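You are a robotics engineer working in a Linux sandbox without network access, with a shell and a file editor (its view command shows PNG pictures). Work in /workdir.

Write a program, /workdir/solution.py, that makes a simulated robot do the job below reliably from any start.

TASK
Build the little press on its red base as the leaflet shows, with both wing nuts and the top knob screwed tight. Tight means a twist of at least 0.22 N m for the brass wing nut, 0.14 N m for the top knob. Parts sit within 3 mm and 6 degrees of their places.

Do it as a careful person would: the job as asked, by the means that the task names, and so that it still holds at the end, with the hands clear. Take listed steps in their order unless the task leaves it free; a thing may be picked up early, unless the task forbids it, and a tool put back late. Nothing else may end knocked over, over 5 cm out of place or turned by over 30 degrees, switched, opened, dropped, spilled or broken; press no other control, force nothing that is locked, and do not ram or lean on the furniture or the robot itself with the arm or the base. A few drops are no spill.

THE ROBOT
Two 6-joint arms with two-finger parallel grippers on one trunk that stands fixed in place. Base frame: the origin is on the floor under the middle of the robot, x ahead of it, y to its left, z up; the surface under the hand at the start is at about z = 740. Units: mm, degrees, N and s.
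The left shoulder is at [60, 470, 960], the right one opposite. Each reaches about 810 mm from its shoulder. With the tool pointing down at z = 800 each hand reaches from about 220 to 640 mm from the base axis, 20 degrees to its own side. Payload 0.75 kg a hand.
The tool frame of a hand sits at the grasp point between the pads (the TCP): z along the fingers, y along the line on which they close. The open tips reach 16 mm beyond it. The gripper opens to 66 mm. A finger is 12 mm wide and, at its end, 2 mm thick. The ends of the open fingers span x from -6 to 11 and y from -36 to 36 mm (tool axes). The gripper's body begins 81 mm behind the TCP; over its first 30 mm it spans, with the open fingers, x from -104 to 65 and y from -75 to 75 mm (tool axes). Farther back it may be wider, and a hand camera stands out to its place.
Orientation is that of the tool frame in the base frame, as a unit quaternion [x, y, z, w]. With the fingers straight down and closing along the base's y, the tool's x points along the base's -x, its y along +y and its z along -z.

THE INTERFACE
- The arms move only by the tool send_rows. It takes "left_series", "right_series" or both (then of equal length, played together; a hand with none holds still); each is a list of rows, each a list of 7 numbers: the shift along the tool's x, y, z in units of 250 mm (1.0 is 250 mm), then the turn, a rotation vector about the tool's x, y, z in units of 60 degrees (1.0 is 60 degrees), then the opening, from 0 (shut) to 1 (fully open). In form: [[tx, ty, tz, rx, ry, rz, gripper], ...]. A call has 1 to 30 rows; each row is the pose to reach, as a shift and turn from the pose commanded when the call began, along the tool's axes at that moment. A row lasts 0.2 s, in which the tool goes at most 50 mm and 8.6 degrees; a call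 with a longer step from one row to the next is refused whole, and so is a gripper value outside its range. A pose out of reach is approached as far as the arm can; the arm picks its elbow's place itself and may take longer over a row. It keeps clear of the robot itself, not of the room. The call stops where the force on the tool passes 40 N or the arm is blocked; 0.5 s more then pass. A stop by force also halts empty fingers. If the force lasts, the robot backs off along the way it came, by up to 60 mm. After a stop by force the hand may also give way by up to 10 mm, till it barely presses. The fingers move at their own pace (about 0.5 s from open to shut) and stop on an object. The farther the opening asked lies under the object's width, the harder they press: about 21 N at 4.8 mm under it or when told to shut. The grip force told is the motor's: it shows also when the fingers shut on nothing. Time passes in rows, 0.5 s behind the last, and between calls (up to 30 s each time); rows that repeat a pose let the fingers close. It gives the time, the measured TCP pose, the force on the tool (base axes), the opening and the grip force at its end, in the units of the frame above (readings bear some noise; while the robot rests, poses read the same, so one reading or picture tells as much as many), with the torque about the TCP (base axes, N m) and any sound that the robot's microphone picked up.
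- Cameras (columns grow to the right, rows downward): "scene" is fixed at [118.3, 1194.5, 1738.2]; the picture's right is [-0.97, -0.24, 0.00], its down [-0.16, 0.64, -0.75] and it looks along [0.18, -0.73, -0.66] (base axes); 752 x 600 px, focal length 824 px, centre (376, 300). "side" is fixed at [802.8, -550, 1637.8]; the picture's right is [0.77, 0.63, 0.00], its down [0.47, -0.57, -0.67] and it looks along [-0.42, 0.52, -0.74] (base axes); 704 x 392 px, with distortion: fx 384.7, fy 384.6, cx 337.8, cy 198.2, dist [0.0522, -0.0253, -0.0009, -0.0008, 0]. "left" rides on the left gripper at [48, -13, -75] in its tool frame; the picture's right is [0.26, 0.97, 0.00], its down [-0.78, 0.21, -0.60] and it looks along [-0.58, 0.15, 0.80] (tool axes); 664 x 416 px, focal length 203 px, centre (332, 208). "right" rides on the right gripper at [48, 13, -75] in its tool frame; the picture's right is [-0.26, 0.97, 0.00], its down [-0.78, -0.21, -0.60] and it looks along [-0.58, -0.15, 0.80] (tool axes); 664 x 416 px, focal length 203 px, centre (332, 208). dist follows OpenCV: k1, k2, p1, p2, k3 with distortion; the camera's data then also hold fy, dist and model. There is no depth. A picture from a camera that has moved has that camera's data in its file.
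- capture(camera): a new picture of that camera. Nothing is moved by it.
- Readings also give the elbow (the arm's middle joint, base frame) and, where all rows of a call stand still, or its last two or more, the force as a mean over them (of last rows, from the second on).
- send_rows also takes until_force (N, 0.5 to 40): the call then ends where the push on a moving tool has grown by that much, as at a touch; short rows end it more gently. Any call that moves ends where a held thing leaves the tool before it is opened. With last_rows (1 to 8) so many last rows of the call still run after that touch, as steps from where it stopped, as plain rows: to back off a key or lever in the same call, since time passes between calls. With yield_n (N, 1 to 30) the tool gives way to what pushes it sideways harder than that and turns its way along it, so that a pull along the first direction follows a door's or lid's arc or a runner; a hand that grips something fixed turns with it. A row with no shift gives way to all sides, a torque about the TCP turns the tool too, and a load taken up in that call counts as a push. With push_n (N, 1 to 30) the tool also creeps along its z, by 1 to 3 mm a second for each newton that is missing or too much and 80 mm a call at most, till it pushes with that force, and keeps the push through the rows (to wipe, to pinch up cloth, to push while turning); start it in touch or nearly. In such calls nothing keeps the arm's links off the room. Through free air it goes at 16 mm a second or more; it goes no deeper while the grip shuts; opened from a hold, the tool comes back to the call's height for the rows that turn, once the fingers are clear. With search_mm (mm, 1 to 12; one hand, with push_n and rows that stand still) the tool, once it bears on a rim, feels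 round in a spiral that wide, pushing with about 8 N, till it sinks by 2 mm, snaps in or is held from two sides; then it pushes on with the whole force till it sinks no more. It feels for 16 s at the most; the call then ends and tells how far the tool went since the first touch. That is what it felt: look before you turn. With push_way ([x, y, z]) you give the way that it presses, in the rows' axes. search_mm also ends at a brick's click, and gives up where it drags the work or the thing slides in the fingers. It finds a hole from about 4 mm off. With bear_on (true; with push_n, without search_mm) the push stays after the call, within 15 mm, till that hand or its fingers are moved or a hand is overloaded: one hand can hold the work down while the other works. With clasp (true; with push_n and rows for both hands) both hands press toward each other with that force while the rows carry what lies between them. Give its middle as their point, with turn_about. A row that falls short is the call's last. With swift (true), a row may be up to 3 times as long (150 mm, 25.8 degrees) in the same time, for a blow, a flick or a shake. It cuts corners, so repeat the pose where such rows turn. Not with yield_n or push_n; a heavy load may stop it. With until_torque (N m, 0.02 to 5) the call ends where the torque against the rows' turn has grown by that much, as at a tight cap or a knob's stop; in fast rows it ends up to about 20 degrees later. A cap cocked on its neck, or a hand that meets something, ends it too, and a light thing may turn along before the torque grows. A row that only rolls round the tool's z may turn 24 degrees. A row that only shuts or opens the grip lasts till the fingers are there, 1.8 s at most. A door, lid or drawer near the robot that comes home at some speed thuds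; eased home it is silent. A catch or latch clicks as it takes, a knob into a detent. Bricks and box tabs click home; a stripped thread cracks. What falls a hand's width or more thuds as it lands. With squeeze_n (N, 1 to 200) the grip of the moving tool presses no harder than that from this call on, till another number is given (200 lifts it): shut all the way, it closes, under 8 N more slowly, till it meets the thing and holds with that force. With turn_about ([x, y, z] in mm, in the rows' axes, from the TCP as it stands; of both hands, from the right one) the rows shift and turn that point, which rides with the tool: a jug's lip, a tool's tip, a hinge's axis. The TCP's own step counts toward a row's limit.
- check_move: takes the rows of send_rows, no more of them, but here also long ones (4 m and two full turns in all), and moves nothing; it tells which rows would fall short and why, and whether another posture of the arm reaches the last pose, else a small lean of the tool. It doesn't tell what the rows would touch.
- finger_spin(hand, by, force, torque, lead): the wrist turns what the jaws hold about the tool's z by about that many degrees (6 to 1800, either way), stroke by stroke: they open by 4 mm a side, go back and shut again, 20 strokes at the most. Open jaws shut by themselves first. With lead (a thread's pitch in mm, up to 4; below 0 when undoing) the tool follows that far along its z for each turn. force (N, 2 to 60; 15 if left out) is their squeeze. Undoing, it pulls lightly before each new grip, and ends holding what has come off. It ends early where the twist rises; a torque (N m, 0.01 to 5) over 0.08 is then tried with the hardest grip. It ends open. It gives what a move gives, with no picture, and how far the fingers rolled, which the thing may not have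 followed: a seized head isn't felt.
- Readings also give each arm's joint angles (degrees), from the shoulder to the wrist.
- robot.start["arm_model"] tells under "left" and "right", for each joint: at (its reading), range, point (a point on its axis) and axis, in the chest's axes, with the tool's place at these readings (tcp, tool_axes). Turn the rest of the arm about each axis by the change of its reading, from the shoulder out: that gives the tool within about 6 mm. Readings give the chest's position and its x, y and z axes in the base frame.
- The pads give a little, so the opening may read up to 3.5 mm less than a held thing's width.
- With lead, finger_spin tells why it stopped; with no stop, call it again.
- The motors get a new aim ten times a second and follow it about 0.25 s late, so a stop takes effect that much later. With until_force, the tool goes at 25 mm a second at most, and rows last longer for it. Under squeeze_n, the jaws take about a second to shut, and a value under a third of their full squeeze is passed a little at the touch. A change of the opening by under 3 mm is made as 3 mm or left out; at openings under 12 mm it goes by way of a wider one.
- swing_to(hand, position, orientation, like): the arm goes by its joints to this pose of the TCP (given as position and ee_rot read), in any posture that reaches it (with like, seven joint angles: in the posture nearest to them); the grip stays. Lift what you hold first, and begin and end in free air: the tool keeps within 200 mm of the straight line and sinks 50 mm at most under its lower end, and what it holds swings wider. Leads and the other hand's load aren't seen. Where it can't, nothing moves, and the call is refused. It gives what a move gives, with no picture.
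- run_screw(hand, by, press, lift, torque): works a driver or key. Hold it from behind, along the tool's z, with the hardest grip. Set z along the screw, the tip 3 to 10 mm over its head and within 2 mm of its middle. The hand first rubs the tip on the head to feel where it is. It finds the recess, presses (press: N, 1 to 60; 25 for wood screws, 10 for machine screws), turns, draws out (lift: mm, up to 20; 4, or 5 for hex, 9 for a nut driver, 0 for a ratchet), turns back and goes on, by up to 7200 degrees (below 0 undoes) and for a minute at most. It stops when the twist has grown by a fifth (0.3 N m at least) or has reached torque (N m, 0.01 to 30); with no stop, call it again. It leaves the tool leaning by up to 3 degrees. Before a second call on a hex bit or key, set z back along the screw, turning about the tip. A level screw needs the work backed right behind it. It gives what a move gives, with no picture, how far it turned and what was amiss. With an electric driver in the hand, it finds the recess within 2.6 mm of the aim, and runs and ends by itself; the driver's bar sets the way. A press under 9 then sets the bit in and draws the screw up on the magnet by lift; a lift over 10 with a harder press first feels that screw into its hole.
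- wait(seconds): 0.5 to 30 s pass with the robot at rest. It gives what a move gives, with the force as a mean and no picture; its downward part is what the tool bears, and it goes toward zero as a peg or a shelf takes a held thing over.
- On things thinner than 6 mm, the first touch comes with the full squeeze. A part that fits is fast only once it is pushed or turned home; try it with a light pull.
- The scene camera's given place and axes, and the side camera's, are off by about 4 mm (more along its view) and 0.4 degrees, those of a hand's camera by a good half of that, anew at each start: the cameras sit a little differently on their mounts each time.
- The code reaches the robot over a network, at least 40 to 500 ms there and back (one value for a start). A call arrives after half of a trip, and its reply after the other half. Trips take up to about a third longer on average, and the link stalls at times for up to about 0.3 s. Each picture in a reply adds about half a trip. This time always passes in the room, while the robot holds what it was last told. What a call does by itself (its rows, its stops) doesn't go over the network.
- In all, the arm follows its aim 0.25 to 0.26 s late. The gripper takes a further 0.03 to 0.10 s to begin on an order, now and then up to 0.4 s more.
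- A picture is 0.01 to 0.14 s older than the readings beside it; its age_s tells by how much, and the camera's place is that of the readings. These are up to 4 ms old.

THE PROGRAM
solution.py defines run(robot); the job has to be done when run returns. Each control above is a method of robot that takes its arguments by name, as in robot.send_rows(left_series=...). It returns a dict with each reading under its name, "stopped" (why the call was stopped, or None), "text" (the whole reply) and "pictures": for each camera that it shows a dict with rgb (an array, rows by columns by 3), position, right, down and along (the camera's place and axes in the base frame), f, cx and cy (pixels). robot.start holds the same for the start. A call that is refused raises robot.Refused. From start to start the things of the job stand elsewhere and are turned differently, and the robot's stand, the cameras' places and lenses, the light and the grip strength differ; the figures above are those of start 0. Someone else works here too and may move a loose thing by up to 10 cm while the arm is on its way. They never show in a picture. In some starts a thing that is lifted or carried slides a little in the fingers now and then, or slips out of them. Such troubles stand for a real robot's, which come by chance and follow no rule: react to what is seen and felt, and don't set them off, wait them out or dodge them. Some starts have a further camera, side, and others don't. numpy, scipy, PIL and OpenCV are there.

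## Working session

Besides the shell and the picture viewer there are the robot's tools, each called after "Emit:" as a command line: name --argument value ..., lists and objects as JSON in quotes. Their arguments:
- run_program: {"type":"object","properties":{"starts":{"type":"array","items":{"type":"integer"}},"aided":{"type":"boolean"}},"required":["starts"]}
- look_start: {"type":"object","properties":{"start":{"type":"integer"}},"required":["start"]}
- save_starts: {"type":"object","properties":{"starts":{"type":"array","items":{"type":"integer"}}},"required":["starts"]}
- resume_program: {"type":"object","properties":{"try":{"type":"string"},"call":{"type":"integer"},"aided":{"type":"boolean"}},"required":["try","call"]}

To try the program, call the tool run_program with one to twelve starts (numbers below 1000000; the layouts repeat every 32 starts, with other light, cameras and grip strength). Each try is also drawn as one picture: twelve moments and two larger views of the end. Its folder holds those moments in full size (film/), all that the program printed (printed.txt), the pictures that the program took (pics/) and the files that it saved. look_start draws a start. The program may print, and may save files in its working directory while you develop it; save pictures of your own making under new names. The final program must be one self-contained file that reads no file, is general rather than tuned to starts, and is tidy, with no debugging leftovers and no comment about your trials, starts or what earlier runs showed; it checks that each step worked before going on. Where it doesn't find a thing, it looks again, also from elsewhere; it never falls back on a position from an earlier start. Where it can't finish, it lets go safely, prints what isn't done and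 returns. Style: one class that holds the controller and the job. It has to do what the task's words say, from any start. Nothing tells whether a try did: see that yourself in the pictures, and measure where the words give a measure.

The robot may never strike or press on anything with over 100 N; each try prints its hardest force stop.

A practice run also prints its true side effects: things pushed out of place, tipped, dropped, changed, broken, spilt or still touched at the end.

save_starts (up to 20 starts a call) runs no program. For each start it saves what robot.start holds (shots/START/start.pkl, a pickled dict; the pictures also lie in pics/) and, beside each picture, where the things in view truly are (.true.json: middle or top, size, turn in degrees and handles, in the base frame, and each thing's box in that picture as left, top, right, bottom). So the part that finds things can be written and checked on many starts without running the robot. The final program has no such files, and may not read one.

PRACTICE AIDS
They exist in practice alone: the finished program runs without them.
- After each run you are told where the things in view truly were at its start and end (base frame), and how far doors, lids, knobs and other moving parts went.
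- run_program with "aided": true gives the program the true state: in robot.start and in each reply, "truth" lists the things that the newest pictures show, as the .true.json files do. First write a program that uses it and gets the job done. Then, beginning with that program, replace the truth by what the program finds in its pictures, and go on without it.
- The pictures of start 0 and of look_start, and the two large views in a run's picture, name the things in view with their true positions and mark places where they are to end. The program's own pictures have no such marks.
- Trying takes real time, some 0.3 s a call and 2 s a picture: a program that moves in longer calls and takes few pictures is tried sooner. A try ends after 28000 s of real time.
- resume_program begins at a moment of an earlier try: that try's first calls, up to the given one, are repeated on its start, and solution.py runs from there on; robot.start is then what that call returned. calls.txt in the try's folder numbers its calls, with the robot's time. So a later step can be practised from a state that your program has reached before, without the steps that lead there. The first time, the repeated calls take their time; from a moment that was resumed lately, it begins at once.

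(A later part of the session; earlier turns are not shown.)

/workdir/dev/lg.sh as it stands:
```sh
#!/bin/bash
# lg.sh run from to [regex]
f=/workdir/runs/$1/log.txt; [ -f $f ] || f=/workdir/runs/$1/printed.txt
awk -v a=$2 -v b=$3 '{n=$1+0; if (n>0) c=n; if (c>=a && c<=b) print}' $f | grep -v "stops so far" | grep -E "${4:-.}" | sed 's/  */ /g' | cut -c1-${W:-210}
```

```bash
cd /workdir; W=330 dev/lg.sh 025_start48 250 330 | grep -v "base error" | head -40; W=250 dev/lg.sh 025_start48 386 398; W=250 dev/lg.sh 025_start48 452 490 | cut -c1-200 | head -40
```

```text
251 459s fit hoop q0.64 w116 [511.9 52.6 855.9 y-38 t1] moved [ 0.1 0.2 -0.4 0.1 -0.1 1.9] true [509 48 864] y46 t1 z[855 873]
251 459s in hand [-1.3 -0. 3.5 -1.2 -0.8 -1.9]
253 461s fit hoop q0.63 w115 [512.8 54.1 847.3 y-37 t0] moved [ 0. 0. -0.1 -0. 0.1 0.4] true [510 49 856] y46 t1 z[847 865]
253 461s in hand [-1.6 -0. 3.8 -1.4 -0.8 -2.2]
264 474s settle (1.8 1.4 4.7|8) (1.9 1.4 5.1|6) (1.7 1.4 5.1|4) (1.4 0.3 4.8|7) (1.5 0.3 4.8|10) (1.5 0.6 5.0|11) S(-1.0 0.5 5.5) (-0.0 1.1 5.3|7) (0.1 1.3 5.5|6) (0.3 0.8 4.8|2) (0.5 0.8 4.8|9) [ 0. 1. -0.3] elbow 49
266 476s lower (1.1 0.8 15.8|11) (1.4 1.0 16.4|13) [-0.5 1.2 -0.1]
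267 480s wiggle sank 0.2
268 481s lower (1.5 1.1 16.6|12) [-0.7 0.7 0.2]
269 485s wiggle sank -0.3
270 486s lower (0.9 -0.2 16.4|14) [-0.2 0.8 0.2]
272 487s fit hoop q0.66 w116 [514.1 54.6 848.0 y-37 t1] moved [ 0. -0. -0. 0. 0. 0.8] true [511 50 856] y45 t1 z[847 866]
272 487s in hand [-2.2 -0. 4.2 -1.9 -0.8 -2.8]
274 489s fit hoop q0.67 w115 [512.9 55.3 848.3 y-36 t0] moved [ 0. 0. -0.1 -0. 0.1 0.8] true [510 50 857] y45 t0 z[848 865]
274 489s in hand [-2.9 0. 4.8 -2.3 -0.8 -3.5]
282 499s settle (-0.4 -0.1 5.4|6) (0.6 0.9 5.4|8) (2.3 1.8 5.2|12) (2.1 1.4 4.8|8) S(1.2 -0.8 7.3) (1.6 -0.0 4.8|6) (1.3 -0.1 4.8|6) (1.2 0.6 5.0|10) [-0.6 0.1 -0.6] elbow 48
284 500s lower (1.1 0.5 15.9|7) (1.6 0.6 16.0|11) [-0.6 -0. -0.4]
285 505s wiggle sank -0.1
286 506s lower (1.8 0.1 16.3|13) [-0.7 -0. -0.1]
287 510s wiggle sank -0.2
288 511s lower (2.2 -0.0 16.9|15) [-1. 0.1 0.1]
290 512s fit hoop q0.64 w121 [514.3 54.3 848.4 y-35 t1] moved [ 0. 0. 0. 0. -0. 0.7] true [512 49 857] y45 t0 z[848 866]
290 512s in hand [-3.6 0.1 5.1 -2.7 -0.8 -4.1]
292 514s fit hoop q0.64 w121 [514.8 54.9 847.3 y-35 t0] moved [ 0. -0. -0. -0. 0. 0.3] true [512 50 856] y46 t1 z[847 864]
292 514s in hand [-3.8 0.1 5.3 -2.9 -0.8 -4.4]
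299 522s settle (1.4 1.4 3.9|6) (1.2 1.2 3.8|4) (1.0 0.8 3.6|4) (1.1 0.8 3.6|8) (1.0 0.8 3.8|7) (1.2 0.2 4.1|7) (1.4 0.4 4.3|11) [ 0. 0.3 -0. ] elbow 48
301 524s lower (1.5 0.5 15.7|9) (1.5 0.8 16.2|8) [-0.6 0.2 0. ]
302 528s wiggle sank 0.1
303 529s lower (0.9 -0.5 16.4|15) [-0.6 -0.3 0.6]
304 533s wiggle sank -0.1
305 534s lower (0.8 -0.7 16.4|19) [-0.6 -0.1 0.2]
307 535s fit hoop q0.64 w121 [513.8 53.4 848.2 y-34 t0] moved [ 0. 0. 0.1 0. -0. 0.3] true [511 48 856] y45 t0 z[848 865]
307 535s in hand [-4.1 0.1 5.4 -3. -0.8 -4.7]
309 537s fit hoop q0.64 w119 [512.0 57.0 848.4 y-35 t0] moved [ 0. -0. -0. -0. 0. -0.1] true [510 52 857] y45 t0 z[849 865]
309 537s in hand [-4. 0.1 5.3 -2.9 -0.8 -4.6]
323 553s settle (0.2 0.9 5.9|4) (1.1 1.7 5.4|11) (0.5 1.5 5.2|6) (0.4 1.4 5.1|7) (0.7 1.4 4.9|14) (0.7 1.4 4.9|13) S(0.1 0.9 7.5) (0.5 1.4 5.2|4) (1.2 1.2 4.6|4) (1.7 1.0 4.4|10) (1.7 1.2 4.7|11) S(1.0 -0.6 5.1) (2.4 0.2 4.8|6) (1.7 0.3 5.0|4) [-0.4 0.2 -0.4] elbow 48
323 553s !! fit_in the hand does not come to rest in its place
323 553s > withdraw 
324 554s > put_aside 
327 563s fit hoop q0.55 w129 [641.7 -376.6 764.1 y-24 t1] moved [ 0.1 0.2 -0.3 0.1 -0. 0.4] true [ 637 -382 772] y55 t0 z[763 780]
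327 563s in hand [-4.3 0.1 5.9 -3.1 -0.9 -4.9]
386 661s base error [ 0. 0.3 -0.2 -0.1 0. -0. ]
386 661s seat hoop True q0.76 w127 [ 0.7 0.3 -0.4 0. -0.2 -0.2] true [510 50 820] y142 t0 z[812 828]
386 661s ADVANCE beam
386 661s > pick_up beam right cost 25.6 seat None lean 52 52 w15 [775.7 -265.3 739.7 y-8 t0] -> [472.3 -255.4 740.0 y90 t0] cpu 1
388 667s fit beam q0.55 w370 [778.1 -265.0 740.5 y-7 t0] moved [ 2.3 0.6 0.9 -0.5 0.2 0.7] true [ 774 -270 797] y-7 t0 z[740 855]
388 667s lies [778.1 -265.0 740.5 y-7 t0] contrast 0.00
390 671s fit beam q0.57 w290 [777.5 -265.1 740.3 y-7 t0] moved [-0.6 -0.2 -0.2 0. -0. -0.1] true [ 774 -270 797] y-7 t0 z[740 855]
395 677s settle S(2.4 1.1 9.1) (0.7 0.8 4.4|4) (0.4 -0.4 2.2|4) (0.5 -0.3 2.1|4) (-0.4 -0.4 -0.6|4) [ 0.5 -1.1 -0. ] elbow 46
396 678s gap 0 -> 25.3 force 27.0
397 679s gap 39 -> 39.3 force 0.0
397 679s !! pick_up the grip missed
397 679s > withdraw 
452 799s SURVEY 0 [434, 436, 438, 440, 443, 445, 447, 449, 451, 452]
452 799s stock cpu 7 12 parts; leaflet [746.8 61.7 741.1 y-3 t0]
452 799s new nut [398.3 -453.2 740.0 y-19 t0] true [ 396 -460 749] y3 t90 z[740 758]
452 799s ADVANCE beam
452 799s > pick_up beam right cost 28.3 seat None lean 52 52 w15 [775.6 -264.8 739.4 y-7 t0] -> [602.3 -445.4 740.0 y-90 t0] cpu 1
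454 812s fit beam q0.57 w352 [776.6 -264.3 740.2 y-5 t1] moved [ 0.9 0.6 0.9 -0.2 0.2 1.5] true [ 772 -270 798] y-5 t0 z[740 855]
454 812s lies [776.6 -264.3 740.2 y-5 t1] contrast 0.00
456 815s fit beam q0.54 w295 [775.6 -264.3 740.6 y-5 t1] moved [-1. -0.1 0.3 0.3 0.2 -0.2] true [ 772 -270 798] y-5 t0 z[740 855]
459 819s settle S(-0.1 -0.5 7.3) (-0.4 0.4 3.2|6) (-0.7 0.6 0.6|5) [-0. -0.3 0. ] elbow 48
460 821s gap 0 -> 17.2 force 27.2
462 823s fit beam q0.57 w212 [773.7 -263.5 740.8 y-5 t0] moved [ 1.7 -0.2 -0.7 -0.1 -1.1 -0.1] true [ 770 -269 798] y-6 t0 z[740 855]
462 823s in hand [ 1.2 -0.1 1.1 0.6 -0.5 -0.4]
462 823s < pick_up True
462 823s > relay 
463 825s STOPPED stopped in row 6 (right hand): the force on the tool passed its limit at 40 N (the readings are from after the
464 827s STOPPED stopped in row 8 (right hand): the force on the tool passed its limit at 40 N (the readings are from after the
465 830s STOPPED stopped in row 10 (right hand): the force on the tool passed its limit at 40 N (the readings are from after th
465 830s !! relay the arm was stopped on its way
465 830s > withdraw 
466 832s STOPPED stopped in row 6 (right hand): the force on the tool passed its limit at 40 N (the readings are from after the
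467 834s STOPPED stopped in row 8 (right hand): the force on the tool passed its limit at 40 N (the readings are from after the
468 838s STOPPED stopped in row 14 (right hand): the force on the tool passed its limit at 40 N (the readings are from after th
468 838s > put_aside 
469 839s STOPPED stopped in row 5 (right hand): the force on the tool passed its limit at 40 N (the readings are from after the
470 842s STOPPED stopped in row 8 (right hand): the force on the tool passed its limit at 40 N (the readings are from after the
471 844s STOPPED stopped in row 10 (right hand): the force on the tool passed its limit at 40 N (the readings are from after th
472 846s STOPPED stopped in row 6 (right hand): the force on the tool passed its limit at 40 N (the readings are from after the
473 848s STOPPED stopped in row 7 (right hand): the force on the tool passed its limit at 40 N (the readings are from after the
474 851s STOPPED stopped in row 10 (right hand): the force on the tool passed its limit at 40 N (the readings are from after th
475 853s STOPPED stopped in row 7 (right hand): the force on the tool passed its limit at 40 N (the readings are from after the
476 856s STOPPED stopped in row 11 (right hand): the force on the tool passed its limit at 40 N (the readings are from after th
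477 859s STOPPED stopped in row 12 (right hand): the force on the tool passed its limit at 40 N (the readings are from after th
478 861s STOPPED stopped in row 5 (right hand): the force on the tool passed its limit at 40 N (the readings are from after the
479 864s STOPPED stopped in row 11 (right hand): the force on the tool passed its limit at 40 N (the readings are from after th
480 866s STOPPED stopped in row 11 (right hand): the force on the tool passed its limit at 40 N (the readings are from after th
483 869s lower (1.3 -0.2 -0.9|-1) (0.7 -0.3 -2.5|-4) (-1.5 -0.4 -12.3|-6) [-0. -0.6 -0.1]
485 872s gap 39 -> 39.3 force 0.1
488 880s > take_stock 
```

```bash
cd /workdir; wc -l dev/src/*.py; ls runs | tail -15
```

```text
  189 dev/src/10_head.py
  145 dev/src/20_shapes.py
  223 dev/src/30_vision.py
  133 dev/src/40_room.py
  220 dev/src/50_plan.py
  154 dev/src/55_find.py
  156 dev/src/60_control.py
  439 dev/src/65_hands.py
  270 dev/src/70_job.py
 1929 total
024_start2
024_start3
024_start7
025_start34
025_start35
025_start39
025_start44
025_start45
025_start46
025_start48
025_start49
025_start50
025_start51
mock_start14
mock_start3
```

```bash
cd /workdir/dev; cat src/50_plan.py
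```

```text
# ------------------------------------------------------------------ grasps and plans

PAD = np.array([3.6, 0.0, 11.0])
RELAY_COST = 5.0
FIRST_TURN = 60
TABLE_FRONT = 200
BEAM_SEAT = shift(z=74) @ turn(Z, 90)
END_FOR_END = shift(z=STAVE_HEIGHT) @ turn(X, 180)


def around(angles, x=0.0, z=0.0):
    """Places at radius x and height z whose y lies along the radius."""
    return turn(Z, np.array(angles, float)) @ shift(x, 0, z) @ turn(Z, -90)


def grasp_family(places, width, most_lean, cost=0.0, final=True, step=10.0):
    """Tool poses that close along the y of the places. Only final ones can bring a part into the press."""
    leans = np.unique(np.linspace(-most_lean, most_lean, 2 * round(most_lean / step) + 1))
    return [(place @ turn(Z, half) @ turn(Y, lean) @ DOWN @ shift(*-PAD), width, cost, final)
            for place in places for half in (0, 180) for lean in leans]


def finger_depth(shape, grasp, width):
    """How deep the closing fingers would cut into a shape in a grasp."""
    points = apply(grasp, np.vstack([finger_points(width + more) for more in (2, 5, 9)]))
    return -np.maximum.reduceat(points @ shape.planes[:, :3].T + shape.planes[:, 3], shape.first, -1).min()


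def stave_grasps():
    """Grasps on a stave's slats, shallower where the next slat is in the way.

    They are the dearer the more the hand camera then looks along the stave.
    """
    for slat in (-22.6, 0, 22.6):
        for deep, width, _, final in grasp_family(shift(-STAVE_RADIUS) @ around([slat], 49.9, 70), 8, 70):
            for step in (0, 2, 4, 6):
                pose = shift(*step * deep[:2, Z], 0.7 * step) @ deep
                if finger_depth(SHAPES['stave'], pose, width) < -0.3:
                    break
            corners = apply(inverse(pose), box(-8, -8, -28, 28, 0, STAVE_HEIGHT)[:4]).reshape(2, 2, 3) - CAMERA
            near_edge = corners[corners[:, 1, 0].argmax()]
            foot, top = np.degrees(np.arctan2(near_edge[:, 0], near_edge[:, 2]))
            yield pose, width, abs(slat) / 30 + step / 4 + 3 * ramp(foot - top, 15, 0), final


def resting(shape, tilt):
    """The pose of a shape, tilted so, that lies on the table with its middle over the origin."""
    corners = apply(tilt, shape.corners)
    return shift(*-(corners.min(0) + corners.max(0))[:2] / 2, -corners[:, 2].min()) @ tilt


def make_kind(name, seats, grasps, period, entry, spare, look_alike=0, drop=0.0, foot=(0, 0, 0), pitch=0.0,
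              axis=X, rests=(0,), rolls=(0,), puts=((0, 0),)):
    """What there is to know about one kind of part.

    seats: its places on the base; drop: how high over them it is let go; entry: how much higher
    its point foot first meets them; period and look_alike: the turns after which it fits and looks
    the same again; spare: how much wider than the part the fingers open; pitch: that of its thread;
    rests: the tilts about axis in which it may lie, and rolls: how it may then roll;
    puts: the tilts in which it may be set down, each with the one in which it then comes to rest.
    """
    shape = SHAPES[name]
    points = thinned(shape.points, 7)
    nearness = cKDTree(points)
    poses, widths, costs, final = (np.array(column) for column in zip(*grasps))
    depths = np.array([finger_depth(shape, pose, width) for pose, width in zip(poses, widths)])
    usable = (depths < 1) & (nearness.query(apply(poses, HAND_BODY))[0].min(1) > THICK + 8)
    poses, widths, costs, final = (column[usable] for column in (poses, widths, costs + ramp(depths, -0.5, 1), final))
    lies = []
    for tilt in rests:
        for roll in rolls if tilt == 90 else (0,):
            rest = resting(shape, turn(axis, tilt) @ turn(Z, roll))
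            span = 360 if tilt % 180 else look_alike
            count = max(1, round(np.radians(span) * np.hypot(*apply(rest, points)[:, :2].T).max() / 7.5))
            lies.append(turn(Z, (np.arange(count) - count // 2) * span / count) @ rest)
    return SimpleNamespace(
        name=name, shape=shape, points=points, radius=np.hypot(*points[:, :2].T).max(), seats=seats,
        middle=(points.min(0) + points.max(0)) / 2, turns=turn(Z, np.arange(0, 360, period)), round=period <= 20,
        entry=entry, spare=spare, drop=drop, foot=foot, pitch=pitch, look_alike=look_alike, lies=lies,
        rests=[resting(shape, turn(axis, tilt)) for tilt in rests],
        stands=np.array([[resting(shape, turn(axis, tilt)) for tilt in put] for put in puts]),
        heavy=name == 'beam', grasps=poses, widths=widths, costs=costs, final=final)


HALF_ROUND = range(0, 180, 30)
KINDS = {kind.name: kind for kind in (
    make_kind('plate', [shift(z=FLOOR_Z)], grasp_family(around(HALF_ROUND, z=18), 15.4, 52),
              period=15, entry=6, spare=24),
    make_kind('stave', list(turn(Z, np.arange(5) * 72) @ shift(STAVE_RADIUS + 0.2, 0, FLOOR_Z)),
              [*stave_grasps(), *grasp_family([shift(-3.5, 0, 70)], 57, 126, 4, step=14),
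               *grasp_family(shift(-3.5, 0, [36, 9]), 57, 168, 4.5, False, 14)],
              period=360, entry=7.5, spare=20, look_alike=360,
              axis=Y, rests=(0, 86, -90, 180), puts=((0, 0), (86, 86), (-90, -90))),
    make_kind('hoop', [shift(z=72)], grasp_family(around(range(0, 360, 20), 58.1, 10), 3.2, 42),
              period=20, entry=5, spare=20, drop=19),
    make_kind('beam', [BEAM_SEAT],
              grasp_family(around([90], z=59), 32, 63) + grasp_family(around(HALF_ROUND, z=85), 15, 63, 2, False),
              period=180, entry=31, spare=24, look_alike=180, foot=(0, 0, 50), rests=(0, 112)),
    make_kind('nut', [shift(0, side * POST_Y, 146) for side in (-1, 1)],
              grasp_family(around([0], z=14.5), 41.5, 170, step=5)
              + grasp_family([shift(0, 2, 5.6) @ turn(X, -90)], 11.3, 35, 3, False, 5)
              + grasp_family(shift([-5, 5], 0, 10.5) @ turn(X, -90) @ turn(Z, [-52, 52]), 34, 60, 2, False, 5),
              period=15, entry=2, spare=16, look_alike=180, drop=7, pitch=1.25,
              rests=(0, 90, 119), rolls=(0, -14, 14), puts=((0, 0), (18, 0), (35, 0), (90, 90), (119, 119))),
    make_kind('wheel', [BEAM_SEAT @ shift(z=96)],
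              grasp_family(around([a + b for a in (22, 45, 68) for b in range(0, 360, 90)], 41, 7), 8, 50),
              period=90, entry=13.5, spare=18, look_alike=90),
    make_kind('knob', [BEAM_SEAT @ shift(z=108)],
              grasp_family(around(HALF_ROUND[1:], z=18), 26, 52) + grasp_family(around([0], z=18), 26, 179),
              period=15, entry=2, spare=20, drop=6, pitch=1.0,
              rests=(0, 62, 90, 180), puts=((0, 0), (18, 0), (62, 62), (90, 90))))}


def nearest_rest(kind, pose):
    return max(kind.rests, key=lambda rest: rest[2, :3] @ pose[2, :3])


def spot_of(kind, pose):
    """The place on the table at which a part's nearest way to rest comes nearest to pose."""
    rest = nearest_rest(kind, pose)
    spot = pose @ inverse(rest)
    yaw = turn(Z, np.degrees(np.arctan2(spot[1, 0] - spot[0, 1], spot[0, 0] + spot[1, 1])))
    return shift(*(apply(pose, kind.middle) - apply(yaw @ rest, kind.middle))[:2], TABLE_Z) @ yaw


def levelled(kind, pose):
    """A part's pose without the slant that it cannot have, or need not be gripped with, on the table."""
    level = spot_of(kind, pose) @ nearest_rest(kind, pose)
    rise = apply(pose, kind.middle)[2] - apply(level, kind.middle)[2]
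    return shift(z=rise) @ level if rise < 5 and level[2, :3] @ pose[2, :3] > 0.92 else pose


def station_costs(arm, tools, gap, lift, layers, leeway, heavy=False):
    """How awkward each tool pose is, with the way up from it; infinite where it is not to be had."""
    lean, points = 180 - tilt_of(tools), finger_points(gap)
    costs = np.full(lean.shape, np.inf)
    steep = lean < 75
    joints = joints_for(arm, tools[steep])
    room = np.minimum(room_in_joints(joints), room_in_joints(joints_for(arm, shift(z=lift) @ tools[steep])))
    awkward = np.square(np.maximum(10 - room, 0) / 7) + np.square(lean[steep] / 30) + np.square(joints[:, 5] / 170)
    awkward += heavy * np.square(np.maximum(56 - joints[:, 2], 0) / 8)
    awkward[room < -5] = np.inf
    within = np.flatnonzero(room >= -5)
    for first in range(0, len(within), 300):
        some = within[first:first + 300]
        clear = arm_clearance(arm, joints[some], points, layers)
        awkward[some] += np.where(clear < 0, np.inf, 12 * np.square(np.maximum(1 - clear / leeway, 0)))
    costs[steep] = awkward
    return costs


def grasp_costs(arms, kind, poses, spare, lift, layers, leeway=8):
    """The cost of each grasp on a part at each of the poses: poses by arms by grasps."""
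    costs = np.zeros((len(poses), len(arms), len(kind.grasps)))
    for width in np.unique(kind.widths):
        tools, gap = poses[:, None] @ kind.grasps[kind.widths == width], min(width + spare, FULL_GAP)
        for number, arm in enumerate(arms):
            costs[:, number, kind.widths == width] = station_costs(arm, tools, gap, lift, layers, leeway, kind.heavy)
    return costs


def goal_costs(arms, kind, seat, layers):
    """The poses in which a part may be let go over a seat, and the cost of each grasp there."""
    goals = shift(z=kind.drop) @ seat @ kind.turns
    costs = np.where(kind.final, grasp_costs(arms, kind, goals, 10, kind.entry + 25, layers, 3.5), np.inf)
    if kind.pitch:
        steps = FIRST_TURN * len(goals) // 360
        costs = np.max([np.roll(costs, step, 0) for step in range(steps + 1)], 0)
        for number, arm in enumerate(arms):
            roll = joints_for(arm, goals[:, None] @ kind.grasps)[..., 5]
            costs[:, number][roll > JOINT_HIGH[5] - FIRST_TURN] = np.inf
    return goals, costs


def free_places(kind, ways, layers, base):
    """Poses, spread over the free table, in which a part may be set down in these ways, and those it then rests in."""
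    taken = (layers[0] > TABLE_Z).astype(np.uint8).reshape(MAP_SIZE)
    taken[:int(base[0, 3] - TABLE_FRONT + 10 + kind.middle[2] - MAP_CORNER[0]) // MAP_CELL] = 1
    free = cv2.distanceTransform(1 - taken, cv2.DIST_L2, 3) * MAP_CELL

    def room(points):
        return free[tuple(np.moveaxis((points[..., :2] - MAP_CORNER) // MAP_CELL, -1, 0).astype(int))]

    count, apart, yaw_step = (24, 60, 30) if len(ways) * len(kind.grasps) < 400 else (10, 85, 72)
    spots = np.mgrid[-180:170:10, -500:501:10].reshape(2, -1).T + base[:2, 3]
    merit = np.minimum(room(spots) - kind.radius, 45) - np.abs(spots[:, 1]) / 12 - spots[:, 0] / 20
    merit[room(spots) < min(kind.radius, 60) + 14] = -np.inf
    chosen = []
    while len(chosen) < count and np.isfinite(merit.max()):
        chosen.append(spots[merit.argmax()])
        merit[np.linalg.norm(spots - chosen[-1], axis=1) < apart] = -np.inf
    places = np.array([shift(*spot, TABLE_Z) @ turn(Z, yaw) @ way
                       for spot in chosen for yaw in range(0, 360, yaw_step) for way in ways]).reshape(-1, 2, 4, 4)
    return places[room(apply(places, kind.points)).min((1, 2)) > 12].swapaxes(0, 1)


def relay_costs(arms, kind, puts, stands, at_goals, layers):
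    """The cost of each grasp for setting a part down in each of the puts and going on from there."""
    at_puts = grasp_costs(arms, kind, puts, kind.spare, 15, layers)
    at_stands = at_puts[cKDTree(puts.reshape(-1, 16)).query(stands.reshape(-1, 16))[1]] + kind.costs
    finish = np.where((tilt_of(stands) < 10)[:, None, None], at_goals.min(0), np.inf)
    via = np.full(at_puts.shape, np.inf)
    for _ in range(3):
        rest = (at_stands + np.minimum(finish, via.min(0))).min((1, 2), keepdims=True)
        via = at_puts + rest + RELAY_COST
    return via


def plan_leg(arms, part, at_start, targets, rests, onward):
    """The best of the moves that take a part to one of the targets, from which the onward costs are given."""
    total = at_start + onward
    target, arm, grasp = np.unravel_index(total.argmin(), total.shape)
    return SimpleNamespace(part=part, cost=total.min(), arm=arms[arm], grasp=part.kind.grasps[grasp], seat=None,
                           width=part.kind.widths[grasp], origin=part.pose, target=targets[target], rest=rests[target])


def cheapest(plans):
    return min(plans, key=lambda plan: plan.cost)
```

```bash
cd /workdir/dev; cat src/70_job.py
```

```text
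    # -------------------------------------------------------------- screwing

    def driver_pose(self, part, axis_at, gap):
        """The arm and tool pose, as upright as reach allows, from which the wrist can turn a part."""
        layers, choices = height_map(self.bodies(part)), []
        for arm in self.arms:
            toward = axis_at - arm.shoulder[:3, 3]
            bearing = np.degrees(np.arctan2(toward[1], toward[0]))
            for lean in np.arange(0, 41, 2.0):
                rise = max(lean / 2 - 4, 0) if part.kind.name == 'nut' else 0
                tool = shift(*axis_at + (0, 0, rise)) @ turn(Z, bearing) @ turn(Y, -lean) @ DOWN @ shift(z=-10)
                joints = np.tile(joints_for(arm, tool), (9, 1))
                joints[:, 5] = np.linspace(-160, 160, 9)
                if min(room_in_joints(joints[4]), room_in_joints(joints_for(arm, tool @ shift(z=-32))) + 7) > 2:
                    clear = arm_clearance(arm, joints, finger_points(gap) - (0, 0, 8), layers).min()
                    choices.append((lean + 30 * (clear < 0), lean, arm, tool_pose(arm, joints[4])))
        if not choices:
            raise RuntimeError('it is out of reach')
        return min(choices, key=lambda choice: choice[0])[1:]

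    def turn_wrist(self, arm, roll, first=(), **options):
        """Rolls the wrist to an angle, after the aims in first. Returns whether it was stopped."""
        stopped = self.send(arm, [*first, np.r_[arm.aim[:5], roll]], **options)
        if stopped:
            self.relax(arm)
        return bool(stopped)

    def reach_back(self, arm, goal, gap, roll):
        """Opens the fingers, rolls back, and steers the tool to its place over the stud, off which it creeps."""
        self.set_opening(arm, gap)
        self.relax(arm, squeeze_n=200)
        if self.turn_wrist(arm, roll) and self.turn_wrist(arm, roll):
            raise RuntimeError('the fingers are caught')
        if self.settle(arm, goal @ turn(Z, roll), 1.5, 2.5, ON_AXIS):
            self.relax(arm)

    @staticmethod
    def twist(arm):
        """The torque with which the wrist tightens, in N m."""
        return -np.dot(arm.reply[arm.side + '_ft_torque'], tool_pose(arm)[:3, Z])

    def take_over(self, arm, tool, part, seat, gap, roll):
        """Brings the open fingers, rolled so, round a part on its stud. Returns the unrolled tool's pose for that."""
        self.set_opening(arm, gap)
        self.travel(arm, tool @ turn(Z, roll) @ shift(z=-32))
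        view = self.look(arm)
        self.sight_seat(view, part, seat, part.kind.drop)
        goal = self.base_error(view, self.bodies()[2:]) @ tool
        self.slide(arm, goal @ turn(Z, roll) @ shift(z=-8))
        self.settle(arm, shift(z=1.5) @ goal @ turn(Z, roll), 1.0, 1.5, ON_AXIS)
        return goal

    def tighten(self, arm, target, last):
        """Rolls on in small steps while the twist grows. Returns whether it has reached the target."""
        twists = [0.0]
        while arm.aim[5] < last and (len(twists) < 8 or max(twists[-4:]) > 0.12):
            self.turn_wrist(arm, arm.aim[5] + 3.5)
            twists.append(self.twist(arm))
            if sum(twists[-2:]) > 2 * target or twists[-1] > target + 0.06:
                return True
        return False

    def screw_nut(self, part, seat):
        """Runs a wing nut down with the fingers set like a fork beside its boss, and tightens it."""
        _, arm, tool = self.driver_pose(part, seat[:3, 3] + (0, 0, 15), 56)
        goal = self.take_over(arm, tool, part, seat, 56, wrap(yaw_of(inverse(tool) @ part.pose) + 75, 180) - 75)
        free = yaw_of(inverse(tool) @ part.pose)
        for _ in range(24):
            start = wrap(free + 75, 180) - 75
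            part.turned += 180
            self.reach_back(arm, goal, 56, start)
            self.set_opening(arm, 26)
            self.turn_wrist(arm, max(start, min(start + 60, -70)), [arm.aim])
            while arm.aim[5] < 100 and self.turn_wrist(arm, 105, until_torque=0.12):
                if self.tighten(arm, TIGHT['nut'], 166):
                    self.turn_wrist(arm, arm.joints[5] - 12)
                    return arm
            free = arm.joints[5] - 50
            self.turn_wrist(arm, arm.joints[5] - 8)
        raise RuntimeError('it does not come tight')

    def screw_knob(self, part, seat):
        """Runs the knob down in a light grip, which slips when it seats, and tightens it in a hard one."""
        lean, arm, tool = self.driver_pose(part, seat[:3, 3] + (0, 0, 15), 40)
        swing = np.interp(lean, (4, 14, 20), (150, 80, 45))
        goal = self.take_over(arm, tool, part, seat, 40, -swing)
        for _ in range(12):
            turns = max(part.kind.drop / part.kind.pitch - part.turned / 360, 0.8)
            for _ in range(round(turns * 180 / swing)):
                self.grip_knob(arm, goal, -swing, 8)
                self.turn_wrist(arm, swing)
                part.turned += 2 * swing
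            self.grip_knob(arm, goal, -30, 200)
            if self.tighten(arm, TIGHT['knob'], 45):
                self.turn_wrist(arm, arm.joints[5])
                self.set_gap(arm, 40)
                return arm
        raise RuntimeError('it does not come tight')

    def grip_knob(self, arm, goal, roll, squeeze):
        self.reach_back(arm, goal, 40, roll)
        self.set_gap(arm, 0, squeeze_n=squeeze)
        if not 22 < arm.gap < 32:
            raise RuntimeError('the grip missed')

    def screw_down(self, part):
        seat = self.base @ part.kind.seats[part.seat]
        arm = (self.screw_nut if part.kind.name == 'nut' else self.screw_knob)(part, seat)
        self.back_off(arm, 40)
        if part.turned < 0.85 * 360 * part.kind.drop / part.kind.pitch:
            raise RuntimeError('it binds before its seat')
        self.check_seat(arm, part, seat)
        part.done = True

    # -------------------------------------------------------------- planning

    def loose(self, kind):
        return [part for part in self.parts if part.kind is kind and part.seat is None]

    def open_seats(self, kind):
        taken = [part.seat for part in self.parts if part.kind is kind]
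        return [number for number in range(len(kind.seats)) if number not in taken]

    def start_costs(self, part, layers):
        kind = part.kind
        costs = grasp_costs(self.arms, kind, levelled(kind, part.pose)[None], kind.spare, 15, layers)[0]
        return costs + kind.costs + self.shunned[kind.name]

    def plan_direct(self, part, number, layers):
        """The best move that takes a part straight to a seat."""
        goals, at_goals = goal_costs(self.arms, part.kind, self.base @ part.kind.seats[number], layers)
        upright = 0 if tilt_of(part.pose) < 12 else np.inf
        plan = plan_leg(self.arms, part, self.start_costs(part, layers), goals, goals, at_goals + upright)
        plan.seat = number
        return plan

    def plan_relay(self, parts, number, press):
        """The best move that sets one of the parts down where it can be taken on to a seat of this press."""
        kind = parts[0].kind
        _, at_goals = goal_costs(self.arms, kind, self.base @ kind.seats[number], height_map(press))
        layers = height_map(self.bodies() + press)
        ways = kind.stands[:1] if all(tilt_of(part.pose) < 12 for part in parts) else kind.stands
        puts, stands = free_places(kind, ways, layers, self.base)
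        if not len(puts):
            return SimpleNamespace(cost=np.inf)
        onward = relay_costs(self.arms, kind, puts, stands, at_goals, layers)
        return cheapest(plan_leg(self.arms, part, self.start_costs(part, height_map(self.bodies(part))),
                                 puts, stands, onward) for part in parts)

    def plan_fitting(self, kind):
        """The next move for a part of this kind, toward the seat that is hardest to get at."""
        press = self.bodies(*[part for part in self.parts if part.seat is None])
        layers = height_map(press)
        at_seats = {number: goal_costs(self.arms, kind, self.base @ kind.seats[number], layers)[1].min()
                    for number in self.open_seats(kind)}
        number = max(at_seats, key=at_seats.get)
        best = cheapest(self.plan_direct(part, number, height_map(self.bodies(part))) for part in self.loose(kind))
        if best.cost > at_seats[number] + RELAY_COST + 1:
            best = cheapest([best, self.plan_relay(self.loose(kind), number, press)])
        if not np.isfinite(best.cost):
            raise RuntimeError('no grasp can be found for it')
        return best

    def plan_ahead(self, kind):
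        """A move that sets aside a part which the growing press would shut in before its turn, or None."""
        kinds = list(KINDS.values())
        for step in range(list(KINDS).index(kind.name), len(kinds)):
            earlier = kinds[:step + (kinds[step].name == 'stave')]
            press = [(other.shape, self.base @ seat) for other in earlier for seat in other.seats]
            gone = [part for part in self.parts if part.kind.name in list(KINDS)[:step]]
            for part in self.loose(kinds[step]):
                then = self.start_costs(part, height_map(self.bodies(part, *gone) + press)).min()
                if then > 8 and then > self.start_costs(part, height_map(self.bodies(part))).min() + 4:
                    plan = self.plan_relay([part], 0, press + self.bodies(*self.parts))
                    if plan.cost < 40:
                        return plan
        return None

    def shun(self, plan):
        """Makes a grasp that has failed, and those like it, dearer."""
        kind = plan.part.kind
        apart = to_twist(inverse(plan.grasp) @ kind.grasps)
        like = np.exp(-np.square(apart / np.repeat([15, 25], 3)).sum(1))
        self.shunned[kind.name][[arm is plan.arm for arm in self.arms]] += 2.5 * like

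    # -------------------------------------------------------------- the job

    def get_bearings(self):
        views = [make_view(picture, given_pose(picture)) for picture in self.robot.start['pictures'].values()]
        for arm in self.arms:
            self.park(arm)
        fixed = self.fixed_views()
        self.base = find_base(fixed)
        if self.base is None:
            self.base = find_base(views + fixed + [self.look(arm) for arm in self.arms])
        if self.base is None:
            self.base = find_base(self.survey(0))
        if self.base is None:
            raise RuntimeError('the base is nowhere to be seen')
        self.leaflet = self.base @ shift(225)
        self.leaflet = next(pose for pose in (find_leaflet(self.set_right(fixed) or fixed, self.base), self.leaflet)
                            if pose is not None)
        for arm in self.arms:
            self.calibrate_on_base(arm)
        self.take_stock()

    def undone(self):
        """The kinds of part that are not yet all in place, in the leaflet's order."""
        return [kind for kind in KINDS.values()
                if sum(part.kind is kind and part.done for part in self.parts) < len(kind.seats)]

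    def advance(self, kind):
        """Makes the next move of the step for this kind of part."""
        for part in self.parts:
            if part.seat is not None and not part.done:
                return self.screw_down(part)
        if not self.loose(kind):
            raise RuntimeError('it is nowhere to be seen')
        plan = self.plan_ahead(kind) or self.plan_fitting(kind)
        try:
            if self.pick_up(plan):
                (self.relay if plan.seat is None else self.fit_in)(plan)
        except RuntimeError:
            if any(part is plan.part for part in self.parts):
                self.shun(plan)
            raise

    def withdraw(self):
        """Puts back what the hands hold and takes them clear."""
        for arm in self.arms:
            if arm.held:
                with suppress(RuntimeError):
                    self.slide(arm, shift(z=arm.held.kind.entry + 15) @ tool_pose(arm))
            if arm.held:
                self.put_aside(arm)
            if not arm.parked:
                with suppress(RuntimeError):
                    if not arm.held and arm.opening == 0:
                        self.set_gap(arm, arm.gap + 10, squeeze_n=200)
                    self.back_off(arm, 40)
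                self.park(arm)

    def build(self):
        self.get_bearings()
        setbacks = 0
        for _ in range(MOST_MOVES):
            if not self.undone() or setbacks > MOST_SETBACKS:
                return
            kind = self.undone()[0]
            try:
                self.advance(kind)
            except RuntimeError as trouble:
                print(f'{kind.name}: {trouble}')
                setbacks += 1
                self.withdraw()
                self.take_stock()

    def run(self):
        try:
            self.build()
        except (RuntimeError, self.robot.Refused) as trouble:
            print(f'Cannot go on: {trouble}')
        with suppress(RuntimeError, self.robot.Refused):
            self.withdraw()
        names = [kind.name for kind in self.undone()]
        print('Not done: ' + ', '.join(names) if names else 'The press is built.')


def run(robot):
    PressBuilder(robot).run()
```

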